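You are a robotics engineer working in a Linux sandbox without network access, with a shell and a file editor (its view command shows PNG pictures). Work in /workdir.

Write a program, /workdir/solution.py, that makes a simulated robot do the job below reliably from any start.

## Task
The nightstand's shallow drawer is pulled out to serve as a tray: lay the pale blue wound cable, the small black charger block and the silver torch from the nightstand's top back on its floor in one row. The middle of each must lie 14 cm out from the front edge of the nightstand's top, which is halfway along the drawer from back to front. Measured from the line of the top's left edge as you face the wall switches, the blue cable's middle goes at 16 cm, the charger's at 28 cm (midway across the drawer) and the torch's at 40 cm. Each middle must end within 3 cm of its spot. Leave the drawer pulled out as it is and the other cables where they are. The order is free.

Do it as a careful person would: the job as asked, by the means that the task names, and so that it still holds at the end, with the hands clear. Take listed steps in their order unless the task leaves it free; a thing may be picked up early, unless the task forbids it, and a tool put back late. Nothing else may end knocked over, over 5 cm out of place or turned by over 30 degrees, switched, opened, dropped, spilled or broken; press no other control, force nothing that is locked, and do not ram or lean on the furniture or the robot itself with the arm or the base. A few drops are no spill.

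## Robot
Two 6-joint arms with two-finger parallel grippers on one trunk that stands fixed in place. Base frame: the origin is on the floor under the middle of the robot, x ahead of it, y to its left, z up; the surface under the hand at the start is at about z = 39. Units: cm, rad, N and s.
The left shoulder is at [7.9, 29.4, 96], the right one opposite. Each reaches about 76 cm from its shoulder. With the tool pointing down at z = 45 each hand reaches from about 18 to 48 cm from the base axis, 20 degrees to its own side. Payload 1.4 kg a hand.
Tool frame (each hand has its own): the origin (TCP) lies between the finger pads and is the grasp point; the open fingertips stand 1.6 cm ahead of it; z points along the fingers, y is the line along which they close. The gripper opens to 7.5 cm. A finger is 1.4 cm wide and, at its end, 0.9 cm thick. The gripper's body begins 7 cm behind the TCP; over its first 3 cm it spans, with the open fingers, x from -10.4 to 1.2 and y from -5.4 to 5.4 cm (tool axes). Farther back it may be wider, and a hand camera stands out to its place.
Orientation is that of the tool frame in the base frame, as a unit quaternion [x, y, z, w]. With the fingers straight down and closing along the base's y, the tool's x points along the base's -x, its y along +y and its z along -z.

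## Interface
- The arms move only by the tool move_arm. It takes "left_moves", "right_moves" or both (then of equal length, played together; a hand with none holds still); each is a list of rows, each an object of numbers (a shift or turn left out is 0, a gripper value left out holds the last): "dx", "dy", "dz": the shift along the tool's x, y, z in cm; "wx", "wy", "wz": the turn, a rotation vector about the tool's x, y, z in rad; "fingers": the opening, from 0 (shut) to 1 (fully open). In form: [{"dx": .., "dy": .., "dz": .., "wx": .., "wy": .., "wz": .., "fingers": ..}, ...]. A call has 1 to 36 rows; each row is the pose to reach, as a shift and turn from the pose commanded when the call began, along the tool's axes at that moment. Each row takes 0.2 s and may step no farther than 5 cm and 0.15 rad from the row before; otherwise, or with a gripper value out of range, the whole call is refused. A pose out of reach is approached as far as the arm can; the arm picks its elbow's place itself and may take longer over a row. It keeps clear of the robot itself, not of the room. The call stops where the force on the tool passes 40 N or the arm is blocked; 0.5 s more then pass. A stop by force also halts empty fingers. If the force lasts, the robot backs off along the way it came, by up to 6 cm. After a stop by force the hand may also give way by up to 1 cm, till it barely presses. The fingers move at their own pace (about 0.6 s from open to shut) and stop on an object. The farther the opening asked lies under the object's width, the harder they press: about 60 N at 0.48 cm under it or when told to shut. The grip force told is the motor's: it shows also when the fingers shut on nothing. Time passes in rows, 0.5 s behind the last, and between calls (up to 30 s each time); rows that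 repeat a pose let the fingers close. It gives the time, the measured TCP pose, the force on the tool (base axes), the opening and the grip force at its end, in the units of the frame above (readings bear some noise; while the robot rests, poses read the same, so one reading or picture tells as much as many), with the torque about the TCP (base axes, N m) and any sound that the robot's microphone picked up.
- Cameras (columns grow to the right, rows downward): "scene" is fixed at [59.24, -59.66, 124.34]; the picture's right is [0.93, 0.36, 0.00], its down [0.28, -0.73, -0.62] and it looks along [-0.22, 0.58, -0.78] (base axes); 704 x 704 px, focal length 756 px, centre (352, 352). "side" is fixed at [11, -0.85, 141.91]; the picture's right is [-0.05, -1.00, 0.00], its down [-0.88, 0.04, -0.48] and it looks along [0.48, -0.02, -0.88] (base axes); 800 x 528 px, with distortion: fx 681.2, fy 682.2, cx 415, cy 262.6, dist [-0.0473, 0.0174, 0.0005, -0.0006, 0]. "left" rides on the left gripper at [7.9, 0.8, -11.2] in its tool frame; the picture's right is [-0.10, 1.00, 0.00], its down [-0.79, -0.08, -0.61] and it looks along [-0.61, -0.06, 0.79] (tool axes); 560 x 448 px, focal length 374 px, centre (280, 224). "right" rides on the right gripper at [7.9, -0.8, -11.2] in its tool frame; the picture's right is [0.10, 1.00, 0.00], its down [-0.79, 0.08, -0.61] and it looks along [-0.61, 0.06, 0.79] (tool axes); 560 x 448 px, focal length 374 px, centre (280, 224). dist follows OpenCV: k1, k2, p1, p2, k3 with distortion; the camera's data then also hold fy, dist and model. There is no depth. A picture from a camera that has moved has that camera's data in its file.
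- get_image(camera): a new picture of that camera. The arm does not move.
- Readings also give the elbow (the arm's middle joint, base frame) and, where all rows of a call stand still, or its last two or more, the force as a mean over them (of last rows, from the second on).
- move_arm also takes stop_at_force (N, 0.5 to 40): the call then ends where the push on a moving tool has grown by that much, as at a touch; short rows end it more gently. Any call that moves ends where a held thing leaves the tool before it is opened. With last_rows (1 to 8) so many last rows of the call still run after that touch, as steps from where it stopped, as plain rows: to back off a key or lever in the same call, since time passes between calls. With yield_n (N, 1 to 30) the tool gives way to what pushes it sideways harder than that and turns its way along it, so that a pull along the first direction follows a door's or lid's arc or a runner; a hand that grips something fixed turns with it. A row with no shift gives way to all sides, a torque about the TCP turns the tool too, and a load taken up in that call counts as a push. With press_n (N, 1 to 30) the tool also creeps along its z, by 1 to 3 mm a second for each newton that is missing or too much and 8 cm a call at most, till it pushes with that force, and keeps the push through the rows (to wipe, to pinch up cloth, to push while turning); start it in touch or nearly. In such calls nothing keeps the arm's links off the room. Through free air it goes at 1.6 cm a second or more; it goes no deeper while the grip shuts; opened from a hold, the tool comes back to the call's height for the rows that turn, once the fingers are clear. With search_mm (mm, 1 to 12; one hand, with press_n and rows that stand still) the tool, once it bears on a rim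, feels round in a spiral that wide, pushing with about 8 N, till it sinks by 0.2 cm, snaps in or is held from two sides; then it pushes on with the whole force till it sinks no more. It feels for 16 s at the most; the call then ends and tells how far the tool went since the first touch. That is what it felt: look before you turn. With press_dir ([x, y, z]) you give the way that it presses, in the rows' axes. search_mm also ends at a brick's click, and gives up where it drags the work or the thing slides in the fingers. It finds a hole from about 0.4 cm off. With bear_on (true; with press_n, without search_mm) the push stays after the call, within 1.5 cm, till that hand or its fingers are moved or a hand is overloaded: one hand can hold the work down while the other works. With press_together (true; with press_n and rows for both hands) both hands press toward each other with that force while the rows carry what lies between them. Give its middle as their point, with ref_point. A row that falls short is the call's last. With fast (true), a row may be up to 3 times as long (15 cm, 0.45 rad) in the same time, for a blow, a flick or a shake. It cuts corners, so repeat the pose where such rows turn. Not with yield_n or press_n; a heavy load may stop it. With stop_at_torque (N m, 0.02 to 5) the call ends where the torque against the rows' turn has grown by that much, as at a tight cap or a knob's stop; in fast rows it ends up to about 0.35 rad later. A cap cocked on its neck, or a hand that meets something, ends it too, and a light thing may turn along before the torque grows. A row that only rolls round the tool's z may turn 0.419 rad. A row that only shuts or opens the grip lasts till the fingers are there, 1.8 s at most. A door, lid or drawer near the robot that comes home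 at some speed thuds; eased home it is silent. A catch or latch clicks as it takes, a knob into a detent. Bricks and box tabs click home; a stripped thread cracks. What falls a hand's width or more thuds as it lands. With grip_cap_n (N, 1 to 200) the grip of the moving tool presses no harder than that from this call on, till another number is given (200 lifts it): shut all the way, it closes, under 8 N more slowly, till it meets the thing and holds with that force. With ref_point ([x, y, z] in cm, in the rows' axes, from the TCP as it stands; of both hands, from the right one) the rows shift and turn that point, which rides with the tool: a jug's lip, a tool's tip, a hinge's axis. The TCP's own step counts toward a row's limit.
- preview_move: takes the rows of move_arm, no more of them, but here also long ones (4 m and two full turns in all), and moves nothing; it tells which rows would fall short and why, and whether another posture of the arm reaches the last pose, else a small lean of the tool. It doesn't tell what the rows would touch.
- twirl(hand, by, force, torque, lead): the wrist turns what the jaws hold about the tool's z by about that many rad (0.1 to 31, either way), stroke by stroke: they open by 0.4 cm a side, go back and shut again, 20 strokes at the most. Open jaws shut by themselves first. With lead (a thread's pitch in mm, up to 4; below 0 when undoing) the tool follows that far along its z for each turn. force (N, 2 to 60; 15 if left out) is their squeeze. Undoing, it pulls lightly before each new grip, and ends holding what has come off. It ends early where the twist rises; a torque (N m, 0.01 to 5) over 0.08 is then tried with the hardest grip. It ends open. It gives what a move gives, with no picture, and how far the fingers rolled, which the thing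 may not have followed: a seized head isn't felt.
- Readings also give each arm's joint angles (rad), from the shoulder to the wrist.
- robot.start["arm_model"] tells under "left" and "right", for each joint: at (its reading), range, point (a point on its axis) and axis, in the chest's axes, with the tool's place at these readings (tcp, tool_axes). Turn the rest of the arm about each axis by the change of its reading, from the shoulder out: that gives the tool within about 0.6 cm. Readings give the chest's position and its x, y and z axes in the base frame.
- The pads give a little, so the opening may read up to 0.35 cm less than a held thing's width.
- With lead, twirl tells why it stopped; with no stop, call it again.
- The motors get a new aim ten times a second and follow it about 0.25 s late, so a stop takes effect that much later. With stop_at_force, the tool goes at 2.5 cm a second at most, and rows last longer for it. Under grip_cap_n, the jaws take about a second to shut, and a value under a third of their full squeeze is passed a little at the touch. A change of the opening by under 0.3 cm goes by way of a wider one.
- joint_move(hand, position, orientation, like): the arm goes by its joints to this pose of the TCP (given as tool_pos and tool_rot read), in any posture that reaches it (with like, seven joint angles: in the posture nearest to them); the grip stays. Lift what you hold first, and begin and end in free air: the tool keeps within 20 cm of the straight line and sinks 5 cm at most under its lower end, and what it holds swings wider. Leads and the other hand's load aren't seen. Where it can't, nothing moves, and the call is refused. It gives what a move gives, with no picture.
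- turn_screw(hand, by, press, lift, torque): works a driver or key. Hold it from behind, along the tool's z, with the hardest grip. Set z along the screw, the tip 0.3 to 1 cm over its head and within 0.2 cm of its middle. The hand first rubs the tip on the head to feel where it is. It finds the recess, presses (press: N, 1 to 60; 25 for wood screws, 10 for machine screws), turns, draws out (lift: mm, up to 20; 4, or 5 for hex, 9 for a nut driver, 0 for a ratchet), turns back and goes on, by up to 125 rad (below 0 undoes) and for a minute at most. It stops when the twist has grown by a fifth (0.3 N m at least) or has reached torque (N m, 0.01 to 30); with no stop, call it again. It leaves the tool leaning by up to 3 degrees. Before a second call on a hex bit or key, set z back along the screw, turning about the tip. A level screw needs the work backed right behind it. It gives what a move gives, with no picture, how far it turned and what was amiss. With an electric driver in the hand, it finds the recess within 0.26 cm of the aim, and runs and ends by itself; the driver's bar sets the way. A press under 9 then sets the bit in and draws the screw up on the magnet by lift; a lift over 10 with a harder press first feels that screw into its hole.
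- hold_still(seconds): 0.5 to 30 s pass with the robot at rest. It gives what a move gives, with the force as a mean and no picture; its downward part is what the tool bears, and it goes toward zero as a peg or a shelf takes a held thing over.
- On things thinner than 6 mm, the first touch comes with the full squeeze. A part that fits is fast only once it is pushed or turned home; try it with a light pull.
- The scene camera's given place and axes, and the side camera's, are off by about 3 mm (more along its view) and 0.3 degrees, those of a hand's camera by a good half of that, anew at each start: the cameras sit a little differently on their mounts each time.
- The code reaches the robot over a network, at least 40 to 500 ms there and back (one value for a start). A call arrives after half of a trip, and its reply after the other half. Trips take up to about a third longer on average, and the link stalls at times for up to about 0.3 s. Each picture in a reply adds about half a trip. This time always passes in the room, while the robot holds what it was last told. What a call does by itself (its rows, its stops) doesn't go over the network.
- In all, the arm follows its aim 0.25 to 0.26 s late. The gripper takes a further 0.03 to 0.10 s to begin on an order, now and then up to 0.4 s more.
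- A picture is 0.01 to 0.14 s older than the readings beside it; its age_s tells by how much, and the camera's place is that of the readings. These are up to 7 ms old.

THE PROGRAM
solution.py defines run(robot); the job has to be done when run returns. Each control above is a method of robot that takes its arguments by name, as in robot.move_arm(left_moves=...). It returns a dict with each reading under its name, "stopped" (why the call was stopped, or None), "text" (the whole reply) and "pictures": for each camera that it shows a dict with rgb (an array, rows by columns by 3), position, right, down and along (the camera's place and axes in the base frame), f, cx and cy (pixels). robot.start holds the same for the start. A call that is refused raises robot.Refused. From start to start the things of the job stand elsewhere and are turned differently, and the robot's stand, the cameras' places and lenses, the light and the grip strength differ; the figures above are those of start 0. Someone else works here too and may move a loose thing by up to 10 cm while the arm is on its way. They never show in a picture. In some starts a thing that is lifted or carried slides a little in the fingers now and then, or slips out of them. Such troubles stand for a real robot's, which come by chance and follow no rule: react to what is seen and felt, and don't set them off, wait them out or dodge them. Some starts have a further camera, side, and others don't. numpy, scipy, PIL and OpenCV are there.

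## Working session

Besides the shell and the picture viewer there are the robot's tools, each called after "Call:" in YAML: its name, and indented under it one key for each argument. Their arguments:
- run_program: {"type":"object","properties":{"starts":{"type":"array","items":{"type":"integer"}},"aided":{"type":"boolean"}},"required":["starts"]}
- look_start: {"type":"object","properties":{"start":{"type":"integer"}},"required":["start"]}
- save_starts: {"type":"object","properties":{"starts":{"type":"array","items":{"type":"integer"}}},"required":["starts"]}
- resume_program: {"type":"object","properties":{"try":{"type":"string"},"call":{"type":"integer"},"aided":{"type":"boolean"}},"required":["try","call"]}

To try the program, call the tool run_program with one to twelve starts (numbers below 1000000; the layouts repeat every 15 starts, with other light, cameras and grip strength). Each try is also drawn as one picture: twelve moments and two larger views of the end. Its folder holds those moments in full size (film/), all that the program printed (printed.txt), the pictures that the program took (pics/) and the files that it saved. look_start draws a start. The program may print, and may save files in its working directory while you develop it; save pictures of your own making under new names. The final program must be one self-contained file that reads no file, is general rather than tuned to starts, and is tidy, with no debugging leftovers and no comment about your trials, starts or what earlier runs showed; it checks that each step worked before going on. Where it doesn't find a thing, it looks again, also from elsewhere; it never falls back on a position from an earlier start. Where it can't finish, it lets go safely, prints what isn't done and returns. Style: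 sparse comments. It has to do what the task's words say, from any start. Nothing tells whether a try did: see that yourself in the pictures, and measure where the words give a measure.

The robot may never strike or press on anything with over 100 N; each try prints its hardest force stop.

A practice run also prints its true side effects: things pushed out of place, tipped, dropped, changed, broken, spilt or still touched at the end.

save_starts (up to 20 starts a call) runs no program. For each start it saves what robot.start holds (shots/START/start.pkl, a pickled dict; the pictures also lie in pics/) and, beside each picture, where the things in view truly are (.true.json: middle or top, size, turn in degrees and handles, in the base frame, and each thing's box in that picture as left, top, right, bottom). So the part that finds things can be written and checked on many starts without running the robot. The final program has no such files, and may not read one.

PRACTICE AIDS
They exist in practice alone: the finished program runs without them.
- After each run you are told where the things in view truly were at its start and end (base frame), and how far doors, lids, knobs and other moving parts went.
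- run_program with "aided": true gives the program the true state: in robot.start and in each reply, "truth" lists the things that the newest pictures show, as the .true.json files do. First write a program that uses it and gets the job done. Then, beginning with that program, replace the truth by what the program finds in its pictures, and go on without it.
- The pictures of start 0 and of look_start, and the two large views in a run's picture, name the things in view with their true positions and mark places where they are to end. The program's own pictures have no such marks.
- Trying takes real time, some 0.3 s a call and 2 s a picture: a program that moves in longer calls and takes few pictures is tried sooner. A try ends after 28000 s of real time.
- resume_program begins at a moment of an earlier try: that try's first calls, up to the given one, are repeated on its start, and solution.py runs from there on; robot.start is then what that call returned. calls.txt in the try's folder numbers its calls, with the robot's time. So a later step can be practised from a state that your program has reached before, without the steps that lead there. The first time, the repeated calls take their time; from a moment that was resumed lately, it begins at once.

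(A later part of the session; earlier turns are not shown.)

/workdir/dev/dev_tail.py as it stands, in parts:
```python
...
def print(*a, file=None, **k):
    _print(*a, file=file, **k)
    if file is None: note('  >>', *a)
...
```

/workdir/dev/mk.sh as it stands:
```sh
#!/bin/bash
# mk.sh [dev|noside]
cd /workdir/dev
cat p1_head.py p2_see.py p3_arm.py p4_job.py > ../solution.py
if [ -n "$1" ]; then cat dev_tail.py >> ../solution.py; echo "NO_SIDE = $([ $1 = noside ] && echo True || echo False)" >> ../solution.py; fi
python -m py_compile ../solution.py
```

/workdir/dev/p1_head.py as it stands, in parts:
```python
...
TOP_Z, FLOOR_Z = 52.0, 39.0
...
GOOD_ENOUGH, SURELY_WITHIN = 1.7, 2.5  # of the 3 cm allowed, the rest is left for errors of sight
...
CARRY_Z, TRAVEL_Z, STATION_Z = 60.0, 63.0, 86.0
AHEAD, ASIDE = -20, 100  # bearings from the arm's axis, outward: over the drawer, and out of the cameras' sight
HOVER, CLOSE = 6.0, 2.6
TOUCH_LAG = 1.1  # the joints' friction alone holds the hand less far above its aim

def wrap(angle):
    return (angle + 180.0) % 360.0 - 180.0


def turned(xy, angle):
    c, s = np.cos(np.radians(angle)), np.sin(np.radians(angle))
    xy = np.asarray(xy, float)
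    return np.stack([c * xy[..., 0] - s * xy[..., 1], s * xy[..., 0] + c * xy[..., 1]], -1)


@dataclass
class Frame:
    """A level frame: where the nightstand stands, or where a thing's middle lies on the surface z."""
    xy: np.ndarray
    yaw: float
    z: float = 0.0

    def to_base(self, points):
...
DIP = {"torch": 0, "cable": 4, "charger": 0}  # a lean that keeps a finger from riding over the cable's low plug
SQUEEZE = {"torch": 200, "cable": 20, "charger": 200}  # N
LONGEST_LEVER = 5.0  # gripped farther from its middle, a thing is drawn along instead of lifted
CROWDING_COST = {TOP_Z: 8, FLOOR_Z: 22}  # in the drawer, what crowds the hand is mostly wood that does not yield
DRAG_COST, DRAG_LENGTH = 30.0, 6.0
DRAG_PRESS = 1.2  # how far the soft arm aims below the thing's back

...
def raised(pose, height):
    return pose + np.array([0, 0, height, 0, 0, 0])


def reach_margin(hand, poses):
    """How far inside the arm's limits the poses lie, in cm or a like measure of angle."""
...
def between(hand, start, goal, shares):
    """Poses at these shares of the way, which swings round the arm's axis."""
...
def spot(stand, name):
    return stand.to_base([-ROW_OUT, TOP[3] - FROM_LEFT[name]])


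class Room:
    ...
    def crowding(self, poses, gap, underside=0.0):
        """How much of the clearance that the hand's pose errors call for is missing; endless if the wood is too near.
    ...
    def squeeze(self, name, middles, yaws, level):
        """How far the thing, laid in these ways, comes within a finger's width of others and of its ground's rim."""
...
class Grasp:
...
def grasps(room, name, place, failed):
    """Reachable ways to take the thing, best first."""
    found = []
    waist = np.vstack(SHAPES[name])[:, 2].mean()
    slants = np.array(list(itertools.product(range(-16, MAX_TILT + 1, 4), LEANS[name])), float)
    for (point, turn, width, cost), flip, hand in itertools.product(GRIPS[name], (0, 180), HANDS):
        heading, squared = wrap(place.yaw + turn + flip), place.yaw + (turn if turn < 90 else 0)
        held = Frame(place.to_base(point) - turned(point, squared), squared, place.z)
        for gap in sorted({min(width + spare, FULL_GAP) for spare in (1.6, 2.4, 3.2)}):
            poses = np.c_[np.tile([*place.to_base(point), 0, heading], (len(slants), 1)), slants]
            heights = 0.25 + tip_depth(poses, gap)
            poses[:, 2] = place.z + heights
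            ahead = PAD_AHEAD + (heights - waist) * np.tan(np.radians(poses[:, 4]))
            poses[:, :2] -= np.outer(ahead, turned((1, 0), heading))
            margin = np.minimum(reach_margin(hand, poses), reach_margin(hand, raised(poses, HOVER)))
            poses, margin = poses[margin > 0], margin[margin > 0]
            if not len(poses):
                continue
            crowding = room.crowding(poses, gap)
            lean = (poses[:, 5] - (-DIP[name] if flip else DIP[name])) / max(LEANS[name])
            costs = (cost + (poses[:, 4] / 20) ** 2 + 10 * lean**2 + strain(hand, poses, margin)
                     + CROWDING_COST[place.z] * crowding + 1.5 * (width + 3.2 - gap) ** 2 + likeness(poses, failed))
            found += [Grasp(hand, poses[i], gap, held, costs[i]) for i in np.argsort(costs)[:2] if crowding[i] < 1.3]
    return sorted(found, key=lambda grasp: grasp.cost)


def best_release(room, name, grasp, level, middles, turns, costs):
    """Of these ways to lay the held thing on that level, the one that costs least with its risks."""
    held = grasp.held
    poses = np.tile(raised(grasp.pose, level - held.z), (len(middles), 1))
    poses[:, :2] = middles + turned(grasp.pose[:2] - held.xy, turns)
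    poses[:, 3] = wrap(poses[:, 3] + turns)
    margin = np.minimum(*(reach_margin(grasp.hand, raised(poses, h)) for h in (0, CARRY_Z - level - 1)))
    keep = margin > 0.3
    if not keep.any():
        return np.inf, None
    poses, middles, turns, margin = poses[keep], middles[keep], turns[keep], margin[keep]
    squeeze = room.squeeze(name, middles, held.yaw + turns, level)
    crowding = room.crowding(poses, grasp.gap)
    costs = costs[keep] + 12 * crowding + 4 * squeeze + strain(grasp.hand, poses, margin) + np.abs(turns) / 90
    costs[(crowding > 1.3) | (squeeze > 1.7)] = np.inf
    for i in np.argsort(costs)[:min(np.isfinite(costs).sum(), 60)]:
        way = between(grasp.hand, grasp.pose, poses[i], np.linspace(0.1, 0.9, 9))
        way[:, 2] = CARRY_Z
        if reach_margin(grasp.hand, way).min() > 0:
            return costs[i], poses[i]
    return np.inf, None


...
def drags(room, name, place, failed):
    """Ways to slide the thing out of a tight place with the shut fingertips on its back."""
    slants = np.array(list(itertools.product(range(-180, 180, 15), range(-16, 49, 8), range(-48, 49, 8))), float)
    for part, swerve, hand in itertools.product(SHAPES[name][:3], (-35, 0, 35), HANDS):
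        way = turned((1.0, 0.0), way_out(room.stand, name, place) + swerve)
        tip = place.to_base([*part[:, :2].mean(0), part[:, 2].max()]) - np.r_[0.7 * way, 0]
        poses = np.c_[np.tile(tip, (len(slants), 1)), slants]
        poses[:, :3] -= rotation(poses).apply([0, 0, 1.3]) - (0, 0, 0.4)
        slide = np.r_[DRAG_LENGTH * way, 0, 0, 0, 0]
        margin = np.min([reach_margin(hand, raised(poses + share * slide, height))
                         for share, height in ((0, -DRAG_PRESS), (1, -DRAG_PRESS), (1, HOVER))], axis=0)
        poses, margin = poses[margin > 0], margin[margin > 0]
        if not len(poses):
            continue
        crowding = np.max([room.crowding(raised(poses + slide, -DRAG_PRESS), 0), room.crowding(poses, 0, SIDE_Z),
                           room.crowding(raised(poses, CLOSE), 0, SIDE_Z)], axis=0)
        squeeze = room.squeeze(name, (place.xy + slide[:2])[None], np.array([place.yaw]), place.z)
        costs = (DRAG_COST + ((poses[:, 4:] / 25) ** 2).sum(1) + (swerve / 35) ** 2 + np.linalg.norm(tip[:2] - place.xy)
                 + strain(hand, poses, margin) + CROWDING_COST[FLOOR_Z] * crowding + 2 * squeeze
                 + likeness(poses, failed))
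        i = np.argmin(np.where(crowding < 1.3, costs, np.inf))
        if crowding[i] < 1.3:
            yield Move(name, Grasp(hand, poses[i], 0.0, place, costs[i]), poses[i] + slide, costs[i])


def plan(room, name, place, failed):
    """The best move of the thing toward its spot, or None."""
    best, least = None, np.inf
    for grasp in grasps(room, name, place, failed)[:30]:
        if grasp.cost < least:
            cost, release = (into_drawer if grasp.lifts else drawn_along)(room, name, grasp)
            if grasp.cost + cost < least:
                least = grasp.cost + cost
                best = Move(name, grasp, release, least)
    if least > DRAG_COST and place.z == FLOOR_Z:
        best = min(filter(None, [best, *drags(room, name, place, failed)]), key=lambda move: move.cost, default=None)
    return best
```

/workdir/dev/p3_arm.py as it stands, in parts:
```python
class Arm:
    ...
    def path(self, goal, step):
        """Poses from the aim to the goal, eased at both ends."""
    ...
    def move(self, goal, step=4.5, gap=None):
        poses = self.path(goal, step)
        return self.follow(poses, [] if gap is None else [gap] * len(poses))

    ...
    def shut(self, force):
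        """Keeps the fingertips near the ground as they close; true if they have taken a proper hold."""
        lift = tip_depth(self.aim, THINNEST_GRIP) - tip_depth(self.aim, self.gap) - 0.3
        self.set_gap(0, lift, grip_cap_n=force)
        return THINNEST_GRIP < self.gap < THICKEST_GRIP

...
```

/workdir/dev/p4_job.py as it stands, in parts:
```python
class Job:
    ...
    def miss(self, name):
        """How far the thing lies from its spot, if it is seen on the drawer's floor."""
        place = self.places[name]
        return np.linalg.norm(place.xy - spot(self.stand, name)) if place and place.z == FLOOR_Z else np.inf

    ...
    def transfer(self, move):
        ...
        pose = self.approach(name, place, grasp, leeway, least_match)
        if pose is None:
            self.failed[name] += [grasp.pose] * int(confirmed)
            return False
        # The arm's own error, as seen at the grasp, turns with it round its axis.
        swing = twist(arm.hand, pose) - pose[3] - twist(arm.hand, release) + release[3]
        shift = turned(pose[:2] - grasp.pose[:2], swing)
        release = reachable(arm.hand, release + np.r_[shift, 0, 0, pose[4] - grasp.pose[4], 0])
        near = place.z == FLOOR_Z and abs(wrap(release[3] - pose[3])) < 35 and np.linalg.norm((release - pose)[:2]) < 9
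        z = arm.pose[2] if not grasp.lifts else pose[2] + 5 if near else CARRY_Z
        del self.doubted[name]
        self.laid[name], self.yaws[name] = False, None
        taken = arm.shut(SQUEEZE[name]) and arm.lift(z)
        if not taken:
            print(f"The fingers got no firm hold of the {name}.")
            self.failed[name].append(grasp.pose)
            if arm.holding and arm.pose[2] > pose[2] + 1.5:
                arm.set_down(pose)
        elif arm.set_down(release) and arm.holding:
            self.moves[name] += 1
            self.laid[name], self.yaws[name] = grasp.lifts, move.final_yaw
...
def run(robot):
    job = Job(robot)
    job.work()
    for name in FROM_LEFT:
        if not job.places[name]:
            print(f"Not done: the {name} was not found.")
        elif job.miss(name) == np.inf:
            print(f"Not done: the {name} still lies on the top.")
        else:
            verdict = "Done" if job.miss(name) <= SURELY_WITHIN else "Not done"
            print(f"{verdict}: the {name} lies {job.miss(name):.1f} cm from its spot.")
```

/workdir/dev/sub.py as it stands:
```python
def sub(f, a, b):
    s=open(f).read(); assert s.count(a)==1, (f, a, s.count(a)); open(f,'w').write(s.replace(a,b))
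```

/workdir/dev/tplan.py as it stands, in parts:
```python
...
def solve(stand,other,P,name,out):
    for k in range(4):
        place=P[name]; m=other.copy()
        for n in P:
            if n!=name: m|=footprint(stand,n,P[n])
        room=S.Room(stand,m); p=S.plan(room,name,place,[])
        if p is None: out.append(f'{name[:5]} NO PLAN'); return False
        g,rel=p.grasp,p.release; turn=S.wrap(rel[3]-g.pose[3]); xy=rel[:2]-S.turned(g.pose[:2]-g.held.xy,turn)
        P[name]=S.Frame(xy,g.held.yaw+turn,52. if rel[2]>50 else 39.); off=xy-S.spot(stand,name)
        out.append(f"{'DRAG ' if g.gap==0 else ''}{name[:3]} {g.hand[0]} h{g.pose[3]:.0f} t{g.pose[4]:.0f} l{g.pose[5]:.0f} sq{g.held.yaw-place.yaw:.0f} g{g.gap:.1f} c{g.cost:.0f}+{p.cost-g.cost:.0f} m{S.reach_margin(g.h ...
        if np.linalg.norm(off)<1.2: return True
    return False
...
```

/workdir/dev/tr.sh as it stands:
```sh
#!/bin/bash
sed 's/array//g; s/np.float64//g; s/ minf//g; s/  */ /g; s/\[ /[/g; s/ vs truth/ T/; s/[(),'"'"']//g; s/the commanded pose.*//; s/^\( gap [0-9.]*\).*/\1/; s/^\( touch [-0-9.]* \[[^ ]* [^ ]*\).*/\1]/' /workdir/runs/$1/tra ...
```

Call:
run_program:
  starts: [61200,61208,61213]
  aided: true

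```text
start 61200: the program ran to its end; ended at 305 s after 189 calls; force stops 0; side effects: torch was dropped, not set down; picture: runs/052_start61200/film.png
truly, at the start (base frame, cm): charger middle [51.7, 2.0, 53.1], turned -90.0 degrees; nightstand drawer top [33.0, -5.0, 39.0], turned -90.0 degrees; torch middle [64.0, -24.7, 54.2], turned 0.0 degrees; wound cable middle [53.5, 9.7, 52.9], turned -86.0 degrees; wound cable middle [55.4, -12.1, 53.4], turned -139.0 degrees; small plug middle [56.8, -4.6, 52.3], turned 123.0 degrees; wound cable middle [41.8, -22.9, 40.1], turned -90.0 degrees; wide plug middle [68.3, -18.2, 52.4], turned -171.0 degrees; nightstand drawer middle [35.0, -5.0, 41.9], slid to 30.0 (shut 0.0, open 30.0); handset middle [31.4, -62.7, 60.6], turned -90.0 degrees; telephone line middle [61.9, -52.9, 54.4]; nightstand drawer ring middle [15.8, -5.0, 43.5], turned to 0.0 degrees (shut 0.0, open 100.0)
truly, at the end (base frame, cm): charger middle [32.5, -5.0, 40.1], turned 177.0 degrees; nightstand drawer top [33.0, -5.0, 39.0], turned -90.0 degrees; torch middle [33.4, -16.0, 41.2], turned 20.0 degrees; wound cable middle [33.5, 6.9, 39.9], turned -40.0 degrees; handset cord middle [7.2, -68.3, 55.9]; star key middle [27.3, -68.4, 58.5], slid to -0.0 (shut 0.0, open 0.2); zero key middle [27.3, -70.6, 58.5], slid to -0.0 (shut 0.0, open 0.2); hash key middle [27.3, -72.8, 58.5], slid to -0.0 (shut 0.0, open 0.2); handset middle [31.4, -62.7, 60.6], turned -90.0 degrees; seven key middle [29.7, -68.4, 58.5], slid to -0.0 (shut 0.0, open 0.2); eight key middle [29.7, -70.6, 58.5], slid to -0.0 (shut 0.0, open 0.2); nine key middle [29.7, -72.8, 58.5], slid to -0.0 (shut 0.0, open 0.2); four key middle [32.1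, -68.4, 58.5], slid to -0.0 (shut 0.0, open 0.2); five key middle [32.1, -70.6, 58.5], slid to -0.0 (shut 0.0, open 0.2); telephone middle [31.5, -67.5, 57.1], turned -90.0 degrees; six key middle [32.1, -72.8, 58.5], slid to -0.0 (shut 0.0, open 0.2)
truly, parts that move: nightstand drawer slides from 0 (shut) to 300 (open) mm: 300 at the start, 299.8 to 300 on the way, 299.9 at the end; nightstand drawer ring turns from 0 (shut) to 100 (open) degrees: 0 at the start, 0 to 0 on the way, 0 at the end; star key slides from 0 (shut) to 2 (open) mm: -0 at the start, -0 to -0 on the way, -0 at the end; zero key slides from 0 (shut) to 2 (open) mm: -0 at the start, -0 to -0 on the way, -0 at the end; hash key slides from 0 (shut) to 2 (open) mm: -0 at the start, -0 to -0 on the way, -0 at the end; seven key slides from 0 (shut) to 2 (open) mm: -0 at the start, -0 to -0 on the way, -0 at the end; eight key slides from 0 (shut) to 2 (open) mm: -0 at the start, -0 to -0 on the way, -0 at the end; nine key slides from 0 (shut) to 2 (open) mm: -0 at the start, -0 to -0 on the way, -0 at the end
Done: the torch lies 0.8 cm from its spot.
Done: the cable lies 0.7 cm from its spot.
Done: the charger lies 0.5 cm from its spot.

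start 61208: the program ran to its end; ended at 306 s after 197 calls; force stops 0; side effects: torch was dropped, not set down; picture: runs/052_start61208/film.png
truly, at the start (base frame, cm): charger middle [51.7, 12.0, 53.1], turned -90.0 degrees; nightstand drawer top [33.0, 5.0, 39.0], turned -90.0 degrees; torch middle [64.1, -16.0, 54.2], turned 0.0 degrees; wound cable middle [53.4, 22.2, 52.9], turned 125.0 degrees; small plug middle [56.8, 5.4, 52.3], turned 123.0 degrees; wound cable middle [55.4, -2.1, 53.4], turned -139.0 degrees; nightstand drawer middle [35.0, 5.0, 41.9], slid to 30.0 (shut 0.0, open 30.0); wound cable middle [41.8, -12.9, 40.1], turned -90.0 degrees; wide plug middle [68.3, -8.2, 52.4], turned -171.0 degrees
truly, at the end (base frame, cm): charger middle [33.1, 4.6, 40.1], turned -132.0 degrees; nightstand drawer top [33.0, 5.0, 39.0], turned -90.0 degrees; torch middle [32.8, -6.6, 41.2], turned 26.0 degrees; wound cable middle [32.9, 17.5, 39.9], turned 134.0 degrees; handset cord middle [7.2, -58.3, 55.9]; handset middle [31.4, -52.7, 60.6], turned -90.0 degrees; telephone middle [31.5, -57.5, 57.1], turned -90.0 degrees
truly, parts that move: nightstand drawer slides from 0 (shut) to 300 (open) mm: 300 at the start, 299.8 to 300 on the way, 299.9 at the end; night light switch turns from -4 (shut) to 4 (open) degrees: -4.5 at the start, -4.5 to -4.5 on the way, -4.5 at the end; window bed lamp switch turns from -4 (shut) to 4 (open) degrees: -4.5 at the start, -4.5 to -4.5 on the way, -4.5 at the end; wall bed lamp switch turns from -4 (shut) to 4 (open) degrees: -4.5 at the start, -4.5 to -4.5 on the way, -4.5 at the end; room light switch turns from -4 (shut) to 4 (open) degrees: 4.5 at the start, 4.5 to 4.5 on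 the way, 4.5 at the end; do not disturb switch turns from -4 (shut) to 4 (open) degrees: -4.5 at the start, -4.5 to -4.5 on the way, -4.5 at the end; please clean switch turns from -4 (shut) to 4 (open) degrees: -4.5 at the start, -4.5 to -4.5 on the way, -4.5 at the end; hall light switch turns from -4 (shut) to 4 (open) degrees: 4.5 at the start, 4.5 to 4.5 on the way, 4.5 at the end
Done: the torch lies 0.5 cm from its spot.
Done: the cable lies 0.4 cm from its spot.
Done: the charger lies 0.3 cm from its spot.

start 61213: the program ran to its end; ended at 330 s after 191 calls; force stops 0; side effects: torch was dropped, not set down; picture: runs/052_start61213/film.png
truly, at the start (base frame, cm): charger middle [56.7, 2.0, 53.1], turned -90.0 degrees; nightstand drawer top [38.0, -5.0, 39.0], turned -90.0 degrees; torch middle [69.0, -25.8, 54.2], turned 0.0 degrees; wound cable middle [55.1, 14.6, 52.9], turned -180.0 degrees; wound cable middle [60.4, -12.1, 53.4], turned -139.0 degrees; small plug middle [61.8, -4.7, 52.3], turned 123.0 degrees; nightstand drawer middle [40.0, -5.0, 41.9], slid to 30.0 (shut 0.0, open 30.0); wound cable middle [46.8, -22.9, 40.1], turned -90.0 degrees
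truly, at the end (base frame, cm): charger middle [38.1, -5.7, 40.1], turned -141.0 degrees; nightstand drawer top [38.1, -5.0, 39.0], turned -90.0 degrees; torch middle [38.2, -15.7, 41.2], turned 18.0 degrees; wound cable middle [38.0, 8.1, 39.9], turned 152.0 degrees; handset cord middle [12.2, -68.3, 55.9]; star key middle [32.3, -68.4, 58.5], slid to -0.0 (shut 0.0, open 0.2); zero key middle [32.3, -70.6, 58.5], slid to -0.0 (shut 0.0, open 0.2); hash key middle [32.3, -72.8, 58.5], slid to -0.0 (shut 0.0, open 0.2); handset middle [36.4, -62.7, 60.6], turned -90.0 degrees; seven key middle [34.7, -68.4, 58.5], slid to -0.0 (shut 0.0, open 0.2); eight key middle [34.7, -70.6, 58.5], slid to -0.0 (shut 0.0, open 0.2); nine key middle [34.7, -72.8, 58.5], slid to -0.0 (shut 0.0, open 0.2)
truly, parts that move: nightstand drawer slides from 0 (shut) to 300 (open) mm: 300 at the start, 299.5 to 300 on the way, 299.5 at the end; star key slides from 0 (shut) to 2 (open) mm: -0 at the start, -0 to -0 on the way, -0 at the end; zero key slides from 0 (shut) to 2 (open) mm: -0 at the start, -0 to -0 on the way, -0 at the end; hash key slides from 0 (shut) to 2 (open) mm: -0 at the start, -0 to -0 on the way, -0 at the end; seven key slides from 0 (shut) to 2 (open) mm: -0 at the start, -0 to -0 on the way, -0 at the end; eight key slides from 0 (shut) to 2 (open) mm: -0 at the start, -0 to -0 on the way, -0 at the end; nine key slides from 0 (shut) to 2 (open) mm: -0 at the start, -0 to -0 on the way, -0 at the end; four key slides from 0 (shut) to 2 (open) mm: -0 at the start, -0 to -0 on the way, -0 at the end
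Done: the torch lies 1.4 cm from its spot.
Done: the cable lies 1.1 cm from its spot.
Done: the charger lies 0.3 cm from its spot.
```

```bash
cd /workdir/dev; for r in 61200 61208 61213; do echo == $r; ./tr.sh 052_start$r | grep -v "plan cab" | sed 's/ cable \[[^c]*charg/ charg/; s/#[0-9]* sight[^;]*;//g; s/ D \[.*//' | cut -c1-260; done
```

```text
== 61200

#2 survey torch [63.6 -25.3]0 e0.7/0 charg [51.7 1.6]-2 e0.4/-2
 plan torch r [60.7 -25.3 54.  0.3 28.  0. ] 6.6 [31.6 -13.7 41.  50.3] 11   touch -0.4 [0.4 0.1]; gap 2.94; carry 2.94 z 55; carry 2.94 z 59;
 DROP torch at -14.8
#6 survey torch [31.2 -14.8]50 m3.1 e0.6/1 charg [51.7 1.6]-1 e0.4/-1
 LANDED torch [-15.3 -8.9 41.2] 49.0 0 [39.0 43.4]
 plan torch r [29.3 -17.  40.9 50.  0.  0. ] 6.6 [30.  -17.7 40.9 20. ] 4   touch -0.33 [-0.3 -0.2]; gap 2.89; carry 2.89 z 43; carry 2.89 z 46; carry 2.89 z 46; touch -0.25 [0. 0.]; gap 6.63;
#10 survey torch [33.1 -16.7]21 m0.8 e0.7/1 charg [51.7 1.6]-1 e0.4/-1
 plan charger l [50.1 1.6 54.  -0.6 24.  0. ] 6.0 [32.5 -3.9 41.  -80.6] 4   touch -0.16 [0.4 -0.2]; gap 3.04; carry 3.04 z 56; carry 3.04 z 60; carry 3.04 z 60; carry 3.04 z 45; touch 0.76 [0.1 -0.1]; gap 7.47;
#14 survey torch [33. -16.7]20 m0.8 e0.8/0 charg [51.7 1.6]-1 e0.4/-1
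 plan charger l [50.1 1.6 54.  -0.5 24.  0. ] 6.8 [32.5 -3.9 41.  -80.5] 3   touch 0.17 [0.3 -0.2]; gap 3.53; carry 3.53 z 57; carry 3.53 z 60; carry 3.53 z 60; gap 6.0;
 DROP charger at -13.9
#18 survey torch [33.1 -16.7]20 m0.8 e0.8/0 charg [33.5 -4. ]-82 m1.6 e0.2/-3
 LANDED charger [-13.2 1.6 40.1] -169.0 90 [39.0 41.3]
 plan charger r [33.5 -3.7 40.9 98.  4.  0. ] 6.8 [32.8 -5.1 40.9 88. ] 1   touch -0.18 [0.1 0.1]; gap 3.48; carry 3.48 z 44; touch -0.11 [0. 0.1]; gap 6.75;
#22 survey torch [33. -16.7]20 m0.8 e0.8/0 charg [32.4 -5.1]-94 m0.5 e0.1/-1
 >> Done: the torch lies 0.8 cm from its spot.
 >> Done: the cable lies 0.7 cm from its spot.
 >> Done: the charger lies 0.5 cm from its spot.

== 61208

#2 survey torch [63.8 -16. ]0 e0.3/0 charg [51.8 12.1]-0 e0.1/-0
 plan torch r [60.9 -16.  54.  0.4 32.  0. ] 6.6 [31.9 -3.2 41.  50.4] 12   touch -0.49 [0.2 0.1]; gap 2.94; carry 2.94 z 55; carry 2.94 z 59;
 DROP torch at -14.3
#6 survey torch [32.4 -4. ]48 m3.0 e0.1/1 charg [51.8 12.1]1 e0.1/1
 LANDED torch [-14.8 -9.1 41.2] 47.0 0 [39.0 43.4]
 plan torch r [30.4 -6.1 40.9 47.5 0.  0. ] 6.6 [30.5 -8.3 40.9 27.5] 3   touch -0.1 [0.1 0.1]; gap 2.95; carry 2.95 z 43; carry 2.95 z 46; touch -0.08 [0. 0.1]; gap 6.58;
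#10 survey torch [32.9 -6.6]26 m0.4 e0.1/0 charg [51.7 12.2]1 e0.2/1
 plan charger l [50.4 12.1 54.  1.3 12.  0. ] 6.8 [32.  5.9 41.  -38.7] 1   touch -0.72 [0.3 0.]; gap 3.64; carry 3.64 z 56; carry 3.64 z 60; carry 3.64 z 61; carry 3.64 z 45; touch -0.75 [-0.3 0.2]; gap 7.38;
#14 survey torch [32.9 -6.6]26 m0.4 e0.1/-0 charg [51.8 12. ]-0 e0.1/-0
 plan charger l [50.5 12.1 54.  -0.3 12.  0. ] 6.8 [32.1 5.9 41.  -40.3] 1   touch -0.47 [0.2 -0.1]; gap 3.47; carry 3.47 z 56; carry 3.47 z 60; carry 3.47 z 61; gap 5.97;
 DROP charger at -13.9
#18 survey torch [32.8 -6.6]26 m0.4 e0.0/-0 charg [33.6 4.9]-43 m0.5 e0.2/-2
 LANDED charger [-13.6 -0.4 40.1] -131.0 90 [39.0 41.3]
 plan charger l [32.7 5.7 40.9 -42.9 4.  0. ] 6.8 [32.2 5.9 40.9 -42.9] 0   touch -0.34 [0.1 -0.2]; gap 3.5; carry 3.5 z 44; carry 3.5 z 46; touch -0.37 [-0.1 -0.]; gap 6.77;
#22 survey torch [32.8 -6.6]26 m0.5 e0.0/0 charg [33.2 4.7]-45 m0.3 e0.1/-3
 >> Done: the torch lies 0.5 cm from its spot.
 >> Done: the cable lies 0.4 cm from its spot.
 >> Done: the charger lies 0.3 cm from its spot.

== 61213

#2 survey torch [69.3 -25.8]0 e0.3/0 charg [57.4 2. ]2 e0.7/2
 plan torch r [66.4 -25.8 53.9 0.1 44.  0. ] 6.6 [37.1 -11.6 40.9 60.1] 15   touch 0.23 [0. -0.]; gap 2.94; carry 2.93 z 55; carry 2.93 z 59;
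 DROP torch at -14.6
#6 survey torch [37.9 -11.8]62 m5.2 e0.4/2 charg [57.3 2. ]3 e0.6/3
 LANDED torch [-15. -6.7 41.2] 60.0 0 [39.0 43.4]
 plan torch r [36.6 -14.4 40.9 62.5 0.  0. ] 6.6 [35.8 -17.5 40.9 22.5] 4   touch -0.42 [0.1 0.2]; gap 2.96; carry 2.96 z 43; carry 2.95 z 60; carry 2.95 z 60; carry 2.95 z 44; touch -0.32 [0.2 0.1]; gap 6.61;
#10 survey torch [38.7 -15.7]18 m1.4 e0.5/-0 charg [57.4 2. ]3 e0.7/3
 plan charger l [55.6 2.1 54.  -6.8 36.  0. ] 7.3 [37.5 -3.6 41.  -56.8] 5   touch -0.34 [0.1 -0.]; gap 2.65; carry 2.64 z 56; carry 2.64 z 60; carry 2.64 z 61; carry 2.64 z 45; touch -0.12 [-0. -0.1]; gap 7.49;
#14 survey torch [38.9 -15.7]18 m1.4 e0.7/0 charg [57.4 2.1]5 e0.7/5
 plan charger l [55.6 2.1 54.  -4.5 36.  0. ] 7.3 [37.5 -3.6 41.  -54.5] 5   touch -0.3 [0.3 -0.2]; gap 3.55; carry 3.55 z 56; carry 3.55 z 60; carry 3.55 z 60; gap 6.01;
 DROP charger at -13.9
#18 survey torch [38.9 -15.6]17 m1.5 e0.7/-1 charg [39.4 -3.9]-52 m1.4 e0.7/-1
 LANDED charger [-13.6 0.7 40.1] -141.0 90 [39.0 41.3]
 plan charger l [38.3 -2.6 41.  -52.4 32.  0. ] 6.8 [37.4 -3.7 41.  -52.4] 3   touch -0.27 [0. -0.1]; gap 3.49; carry 3.49 z 43; touch -0.34 [0.1 -0.1]; gap 6.79;
#22 survey torch [38.7 -15.7]18 m1.4 e0.5/-0 charg [38.7 -5.3]-53 m0.3 e0.7/-2
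 >> Done: the torch lies 1.4 cm from its spot.
 >> Done: the cable lies 1.1 cm from its spot.
 >> Done: the charger lies 0.3 cm from its spot.
```

```bash
cd /workdir/runs; for f in */trace.txt; do if grep -q "left the tool" $f; then grep -B4 -A2 "left the tool" $f | grep -v "sight\|touch \|plan" | sed 's/the commanded.*//; s/ cable .*//; s/The \(.*\) arm was stopped: stopped in/\1/; s/(.* hand): the held thing//; s/\(gap [0-9.]*\).*/\1/' | tr -s ' \n' ' ' | cut -c1-420 | sed "s|^|${f%/*}: |"; echo; fi; done | grep -v "^05\|^047\|^048" | tail -40
```

```text
015_start27:  >> left row 5 left the tool; gap 1.25 >> The fingers missed the cable. 

015_start44:  gap 2.88 >> right row 19 left the tool; gap 6.59 #18 survey torch [41.7 -8.6]-63 m4.1 e0.2/1 -- gap 2.92 >> right row 11 left the tool; gap 6.6 #33 survey torch [40.8 -9.2]-72 m4.1 e0.2/-1 

016_start23:  gap 2.87 >> right row 8 left the tool; carry 0.0 z 60 gap 6.55 

016_start44:  gap 2.87 carry 2.87 z 59 >> right row 9 left the tool; carry 0.0 z 62 gap 6.58 

019_start35:  gap 1.58 >> The fingers got no firm hold of the cable. >> left row 2 left the tool; gap 6.59 

019_start57:  gap 2.9 carry 2.9 z 54 carry 1.36 z 60 >> The fingers got no firm hold of the torch. >> right row 2 left the tool; gap 6.57 #12 surveyT torch [ 63.6 -17.4]6 minf e0.9/2 -- >> left row 5 left the tool; gap 1.63 >> The fingers got no firm hold of the cable. >> left row 2 left the tool; gap 7.5 #47 surveyT torch [38.9 -7.3]51 m0.9 e0.6/3 

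022_start3005:  gap 1.97 >> left row 4 left the tool; carry 0.0 z 57 >> The fingers got no firm hold of the cable. 

023_start35:  >> left row 5 left the tool; gap 1.47 >> RESULT turn 0 tilt 12.0 1.47 1.47 False 

025_start35:  >> [5.8, -1.4, -1.6] gap 2.01 >> [ 56.5 20.4 54.6 -80.3 12.9 1.6] >> [4.5, -0.4, 3.6] >> left row 4 left the tool; carry 0.0 z 57 >> RESULT 2.01 0.0 False 

027_start35:  >> [ 55.6 20.8 54.3 -80.1 12.1 0.9] gap 2.76 >> [ 55.8 20.6 54.3 -80.4 12.4 0.7] >> [7.1, -0.8, -0.4] 2.76 12.9 >> left row 4 left the tool; carry 1.46 z 57 >> RESULT 2.76 1.46 False 

030_start30:  gap 3.46 carry 3.45 z 56 >> left row 4 left the tool; carry 2.28 z 58 

030_start35: #26 survey torch [ 64.7 -18.7]0 minf e1.0/0 >> left row 8 left the tool; gap 2.71 carry 2.7 z 57 

034_start12:  gap 2.93 carry 2.9 z 54 carry 2.9 z 59 carry 2.86 z 61 >> right row 15 left the tool; carry 0.03 z 45 gap 6.63 -- gap 2.46 >> left row 4 left the tool; carry 1.22 z 57 >> The fingers got no firm hold of the cable. 

045_start82507:  >> left row 6 left the tool; gap 2.67 carry 2.67 z 57 

046_start50022:  gap 2.93 carry 2.92 z 43 >> right row 14 left the tool; carry 0.0 z 56 >> The fingers got no firm hold of the torch. -- gap 2.34 >> left row 4 left the tool; carry 0.0 z 57 >> The fingers got no firm hold of the cable. 

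046_start61210:  gap 2.93 carry 2.93 z 43 >> right row 5 left the tool; carry 0.0 z 46 gap 6.63 -- gap 2.42 carry 2.39 z 56 carry 2.39 z 60 >> left row 10 left the tool; carry 0.01 z 61 gap 7.44 

046_start61212:  gap 2.89 carry 2.89 z 43 >> right row 5 left the tool; carry 0.03 z 46 gap 6.64 
```

```bash
cd /workdir/dev; cat > /tmp/ed.py <<'EOF'
import sys; sys.path.insert(0,'/workdir/dev')
from sub import sub
sub('p1_head.py', '''@dataclass
class Move:
    name: str
    grasp: Grasp
    release: np.ndarray
    cost: float
''', '''def carry_height(room, name, grasp, release):
    """Low within the drawer, if the thing and the hand have room all the way; else clear of all on the top."""
    way = raised(between(grasp.hand, grasp.pose, release, np.linspace(0.1, 0.9, 9)), LOW_CARRY)
    turns = way[:, 3] - grasp.pose[3]
    middles = way[:, :2] + turned(grasp.held.xy - grasp.pose[:2], turns)
    low = (grasp.held.z == FLOOR_Z and reach_margin(grasp.hand, way).min() > 0
           and room.crowding(way, grasp.gap).max() < MOST_CROWDING
           and room.squeeze(name, middles, grasp.held.yaw + turns, FLOOR_Z).max() < MOST_SQUEEZE)
    return way[0, 2] if low else CARRY_Z


@dataclass
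class Move:
    name: str
    grasp: Grasp
    release: np.ndarray
    cost: float
    height: float = CARRY_Z
''')
sub('p1_head.py', "best = Move(name, grasp, release, least)", "best = Move(name, grasp, release, least, carry_height(room, name, grasp, release))")
sub('p1_head.py', "HOVER, CLOSE = 6.0, 2.6\n", "HOVER, CLOSE, LOW_CARRY = 6.0, 2.6, 5.0  # heights over the grasp\n")
sub('p1_head.py', "DRAG_COST, DRAG_LENGTH = 30.0, 6.0\n", "MOST_CROWDING, MOST_SQUEEZE = 1.3, 1.7\nDRAG_COST, DRAG_LENGTH = 30.0, 6.0\n")
sub('p1_head.py', '''            found += [Grasp(hand, poses[i], gap, held, costs[i]) for i in np.argsort(costs)[:2] if crowding[i] < 1.3]
''', '''            found += [Grasp(hand, poses[i], gap, held, costs[i])
                      for i in np.argsort(costs)[:2] if crowding[i] < MOST_CROWDING]
''')
sub('p1_head.py', "costs[(crowding > 1.3) | (squeeze > 1.7)] = np.inf", "costs[(crowding > MOST_CROWDING) | (squeeze > MOST_SQUEEZE)] = np.inf")
sub('p1_head.py', '''        i = np.argmin(np.where(crowding < 1.3, costs, np.inf))
        if crowding[i] < 1.3:
''', '''        i = np.argmin(np.where(crowding < MOST_CROWDING, costs, np.inf))
        if crowding[i] < MOST_CROWDING:
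''')
sub('p4_job.py', '''        near = place.z == FLOOR_Z and abs(wrap(release[3] - pose[3])) < 35 and np.linalg.norm((release - pose)[:2]) < 9
        z = arm.pose[2] if not grasp.lifts else pose[2] + 5 if near else CARRY_Z
''', '''        z = move.height if grasp.lifts else arm.pose[2]
''')
sub('p1_head.py', '''SQUEEZE = {"torch": 200, "cable": 20, "charger": 200}  # N''', '''GRIP_FORCE = {"torch": 200, "cable": 20, "charger": 200}  # N''')
sub('p4_job.py', "arm.shut(SQUEEZE[name])", "arm.shut(GRIP_FORCE[name])")
sub('tplan.py', '''y{S.wrap(P[name].yaw):.0f}"''', '''y{S.wrap(P[name].yaw):.0f} Z{p.height:.0f}"''')
EOF
python /tmp/ed.py; python tplan.py | cut -c1-130; awk 'length>120{print FILENAME": "FNR}' p?_*.py
```

```text
0 [47. -5.] tor r h0 t28 l0 sq0 g6.6 c2+9 m3.0 y50 Z60 off[1. 6.] | tor r h50 t0 l0 sq0 g6.6 c0+4 m3.4 y30 Z46 | cha r h10 t36 l0 
1 [47.  0.] tor r h0 t28 l0 sq0 g6.6 c2+9 m3.2 y50 Z60 off[1. 6.] | tor r h50 t0 l0 sq0 g6.6 c0+4 m3.0 y30 Z46 | cha l h0 t16 l0 s
2 [47.   5.1] tor r h0 t36 l0 sq0 g6.6 c3+9 m2.4 y60 Z60 off[0. 8.] | tor r h60 t8 l0 sq0 g6.6 c0+5 m3.3 y30 Z46 | cha l h0 t12 l0
3 [47.  0.] tor r h0 t44 l7 sq0 g6.6 c7+10 m1.4 y50 Z60 off[1. 8.] | tor r h50 t4 l0 sq0 g6.6 c0+4 m3.5 y30 Z46 | cha l h0 t16 l0 
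4 [52.  0.] tor r h0 t36 l0 sq0 g6.6 c3+9 m2.5 y60 Z60 off[0. 8.] | tor r h60 t8 l0 sq0 g6.6 c0+5 m3.1 y30 Z46 | cha l h0 t28 l0 s
5 [47.  5.] tor r h0 t36 l0 sq0 g6.6 c3+9 m2.4 y60 Z60 off[0. 8.] | tor r h60 t8 l0 sq0 g6.6 c0+5 m3.3 y30 Z46 | cha l h0 t24 l0 s
6 [52. -5.] tor r h0 t40 l0 sq0 g6.6 c4+9 m2.1 y60 Z60 off[0. 8.] | tor r h60 t4 l0 sq0 g6.6 c0+4 m3.2 y30 Z46 | cha l h0 t36 l0 s
7 [52.  0.] tor r h0 t40 l0 sq0 g6.6 c4+9 m2.1 y60 Z60 off[0. 8.] | tor r h60 t8 l0 sq0 g6.6 c0+5 m3.1 y30 Z46 | cha l h0 t28 l0 s
8 [47.  5.] tor r h0 t36 l0 sq0 g6.6 c3+9 m2.4 y60 Z60 off[0. 8.] | tor r h60 t8 l0 sq0 g6.6 c0+5 m3.3 y30 Z46 | cha l h0 t12 l0 s
9 [52.  5.] tor r h0 t32 l0 sq0 g6.6 c3+9 m2.5 y60 Z60 off[0. 8.] | tor r h60 t16 l0 sq0 g6.6 c2+10 m2.9 y40 Z46 | cha l h0 t24 l0
10 [52.  0.] tor r h0 t44 l7 sq0 g6.6 c7+9 m1.7 y50 Z60 off[1. 8.] | tor r h50 t8 l0 sq0 g6.6 c0+5 m3.1 y30 Z46 | cha l h0 t28 l0 
11 [47. -5.] tor r h0 t20 l0 sq0 g6.6 c2+8 m3.6 y50 Z60 off[0. 4.] | tor r h50 t0 l0 sq0 g6.6 c0+4 m3.4 y30 Z46 | cha r h0 t32 l0 
12 [52.  5.] tor r h0 t44 l0 sq0 g6.6 c5+9 m1.4 y60 Z60 off[-1.  8.] | tor r h60 t16 l0 sq0 g6.6 c2+10 m2.9 y40 Z46 | cha l h0 t24
13 [52. -5.] tor r h0 t44 l0 sq0 g6.6 c5+9 m1.6 y60 Z60 off[0. 8.] | tor r h60 t4 l0 sq0 g6.6 c0+4 m3.2 y30 Z46 | cha l h0 t36 l0 
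14 [57.  0.] tor r h0 t40 l0 sq0 g6.6 c4+9 m1.8 y60 Z60 off[0. 8.] | tor r h60 t20 l-7 sq0 g6.6 c6+7 m2.8 y40 Z46 | cha l h0 t40 l
```

```bash
cd /workdir/dev; python - <<'EOF'
from sub import sub
sub('p4_job.py', '''        else:
            verdict = "Done" if job.miss(name) <= SURELY_WITHIN else "Not done"
            print(f"{verdict}: the {name} lies {job.miss(name):.1f} cm from its spot.")
''', '''        elif not job.laid[name]:
            print(f"Not done: the {name} fell or slid to {job.miss(name):.1f} cm from its spot and was not laid anew.")
        else:
            verdict = "Done" if job.miss(name) <= SURELY_WITHIN else "Not done"
            print(f"{verdict}: the {name} lies {job.miss(name):.1f} cm from its spot.")
''')
EOF
cat p4_job.py; ./mk.sh noside
```

```text
class Job:
    def __init__(self, robot):
        self.robot = robot
        self.arms = {hand: Arm(robot, hand) for hand in HANDS}
        self.cameras = [camera for camera in ("scene", "side") if camera in robot.start["pictures"]]
        self.stand = None
        self.others = None
        self.views = []
        self.places = dict.fromkeys(FROM_LEFT)
        self.yaws = dict.fromkeys(FROM_LEFT)
        self.doubted = {}
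        self.laid = dict.fromkeys(FROM_LEFT, False)  # set down by the hand, rather than dropped or slid
        self.failed = {name: [] for name in FROM_LEFT}
        self.moves = dict.fromkeys(FROM_LEFT, 0)

    def view(self, camera):
        return View(self.robot.get_image(camera=camera)["pictures"][camera], self.arms.get(camera))

    def overviews(self, arm):
        """The drawer and the top, seen from above by the hand's camera."""
        arm.swing(AHEAD)
        y = 14.0 if arm.hand == "left" else -14.0
        views = [self.view(arm.hand) for tilt in (-10, 18) if arm.move(np.array([35.0, y, 87.0, 0, tilt, 0]))]
        arm.park()
        return views

    def survey(self, thorough):
        """Finds the nightstand and the things with the fixed cameras and, if thorough, with the hands' too."""
        for arm in self.arms.values():
            arm.park()
        fixed = [self.view(camera) for camera in self.cameras]
        moving = [view for arm in self.arms.values() for view in self.overviews(arm)] if thorough else []
        self.stand = self.stand or find_stand(fixed, moving)
        if not self.stand:
            return
        self.views = [view.align(self.stand) for view in fixed]
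        marks = landmarks(self.views, self.stand)
        self.views += [view.align(self.stand, marks) for view in moving]
        if self.others is None:
            self.others = clutter(self.views, self.stand) & ~ON_TOP
        for name, least in LEAST_MATCH.items():
            least -= 0.1 * thorough
            self.places[name] = find_thing(self.views, self.stand, name, least, self.others, self.yaws[name])

    def miss(self, name):
        """How far the thing lies from its spot, if it is seen on the drawer's floor."""
        place = self.places[name]
        return np.linalg.norm(place.xy - spot(self.stand, name)) if place and place.z == FLOOR_Z else np.inf

    def todo(self):
        return [name for name, moves in self.moves.items()
                if not self.laid[name] or self.miss(name) > min(GOOD_ENOUGH + 0.2 * moves, SURELY_WITHIN)]

    def approach(self, name, place, grasp, leeway, least_match):
        """Brings the open hand round the thing by its camera; gives the pose that it came down on, or None."""
        arm, seen = self.arms[grasp.hand], place
        point = place.from_base(grasp.pose[:2])
        trust = (0.5, 1.0) if name == "torch" else (1.0, 1.0)  # seen end on, the torch's length tells little
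        clear, heights = arm.go_over(raised(grasp.pose, HOVER), FULL_GAP), [CLOSE + 1, CLOSE]
        while clear and heights:
            seen = sight(self.view(arm.hand), name, Frame(seen.xy, seen.yaw, place.z), least_match)
            offset = seen and trust * (place.from_base(seen.to_base(point)) - point)
            if seen is None or np.linalg.norm(offset) > leeway or abs(wrap(seen.yaw - place.yaw)) > 25:
                print(f"The {name} does not lie as the survey showed.")
                return None
            pose = reachable(arm.hand, grasp.pose + np.r_[turned(offset, place.yaw), 0, 0, 0, 0])
            clear = (arm.move(raised(pose, arm.aim[2] - pose[2]), 1.0, grasp.gap)
                     and arm.move(raised(pose, heights.pop(0)), 1.0))
        touch = arm.touch_down(pose) if clear else None
        if touch is None or touch > 1.8:
            print(f"The hand met something above the {name}.")
            self.failed[name].append(grasp.pose)
            return None
        return pose

    def transfer(self, move):
        """Carries out the move; false if the thing was not taken up."""
        name, grasp, release = move.name, move.grasp, move.release
        arm, place = self.arms[grasp.hand], self.places[name]
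        # A large offset or a poor match may mean that the thing was moved, so it calls for a second survey.
        confirmed = name in self.doubted and np.linalg.norm(self.doubted[name] - place.xy) < 1.0
        self.doubted[name] = place.xy
        leeway, least_match = (5.0, 0.4) if confirmed else (2.8, 0.57)
        pose = self.approach(name, place, grasp, leeway, least_match)
        if pose is None:
            self.failed[name] += [grasp.pose] * int(confirmed)
            return False
        # The arm's own error, as seen at the grasp, turns with it round its axis.
        swing = twist(arm.hand, pose) - pose[3] - twist(arm.hand, release) + release[3]
        shift = turned(pose[:2] - grasp.pose[:2], swing)
        release = reachable(arm.hand, release + np.r_[shift, 0, 0, pose[4] - grasp.pose[4], 0])
        z = move.height if grasp.lifts else arm.pose[2]
        del self.doubted[name]
        self.laid[name], self.yaws[name] = False, None
        taken = arm.shut(GRIP_FORCE[name]) and arm.lift(z)
        if not taken:
            print(f"The fingers got no firm hold of the {name}.")
            self.failed[name].append(grasp.pose)
            if arm.holding and arm.pose[2] > pose[2] + 1.5:
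                arm.set_down(pose)
        elif arm.set_down(release) and arm.holding:
            self.moves[name] += 1
            self.laid[name], self.yaws[name] = grasp.lifts, move.final_yaw
        elif arm.holding:
            print(f"The way is blocked: the {name} goes back.")
            if not (arm.lift(z) and arm.set_down(pose)) and arm.holding:
                arm.touch_down(raised(arm.aim, FLOOR_Z - arm.aim[2]))
        arm.let_go(grasp.gap)
        return taken

    def drag(self, move):
        """Slides the thing with the shut fingertips on its back; false if they did not come to bear on it."""
        name, arm, place = move.name, self.arms[move.grasp.hand], self.places[move.name]
        self.failed[name].append(move.grasp.pose)
        self.laid[name], self.yaws[name] = False, None
        if not arm.go_over(raised(move.release, HOVER), 0):
            return False
        seen = sight(self.view(arm.hand), name, place, 0.4) or place
        shift = np.r_[(seen.xy - place.xy).clip(-1.5, 1.5), 0, 0, 0, 0]
        start, end = (reachable(arm.hand, pose + shift) for pose in (move.grasp.pose, move.release))
        there = arm.move(raised(end, CLOSE), 2.0) and arm.move(raised(start, CLOSE), 1.0)
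        touch = arm.touch_down(start) if there else None
        bearing = touch is not None and abs(touch) < 1.2 and arm.move(raised(arm.aim, -DRAG_PRESS), 0.5)
        # The hand leaves on the level in any case, as it may be under the top.
        return arm.move(raised(end, arm.aim[2] - end[2]), 0.7) and bearing

    def next_move(self, names):
        """The torch goes first, as it needs room in the drawer; then whichever is easier to take."""
        moves = [plan(Room(self.stand, clutter(self.views, self.stand, name, place)), name, place, self.failed[name])
                 for name, place in self.places.items() if place and name in names]
        first = "torch" if len(self.failed["torch"]) < 3 else None
        return min(filter(None, moves), key=lambda move: (move.name != first, move.cost), default=None)

    def work(self):
        failures = 0
        for _ in range(ROUNDS):
            thorough = failures > 1 or len(self.cameras) < 2
            self.survey(thorough)
            todo = self.todo()
            if not todo:
                return
            move = self.next_move(["torch"] if "torch" in todo and not thorough else todo)
            if move:
                carry_out = self.transfer if move.grasp.gap else self.drag
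                failures = 0 if carry_out(move) else failures + 1
            else:
                failures += 2
            if failures > 7:
                break
        self.survey(True)


def run(robot):
    job = Job(robot)
    job.work()
    for name in FROM_LEFT:
        if not job.places[name]:
            print(f"Not done: the {name} was not found.")
        elif job.miss(name) == np.inf:
            print(f"Not done: the {name} still lies on the top.")
        elif not job.laid[name]:
            print(f"Not done: the {name} fell or slid to {job.miss(name):.1f} cm from its spot and was not laid anew.")
        else:
            verdict = "Done" if job.miss(name) <= SURELY_WITHIN else "Not done"
            print(f"{verdict}: the {name} lies {job.miss(name):.1f} cm from its spot.")
```

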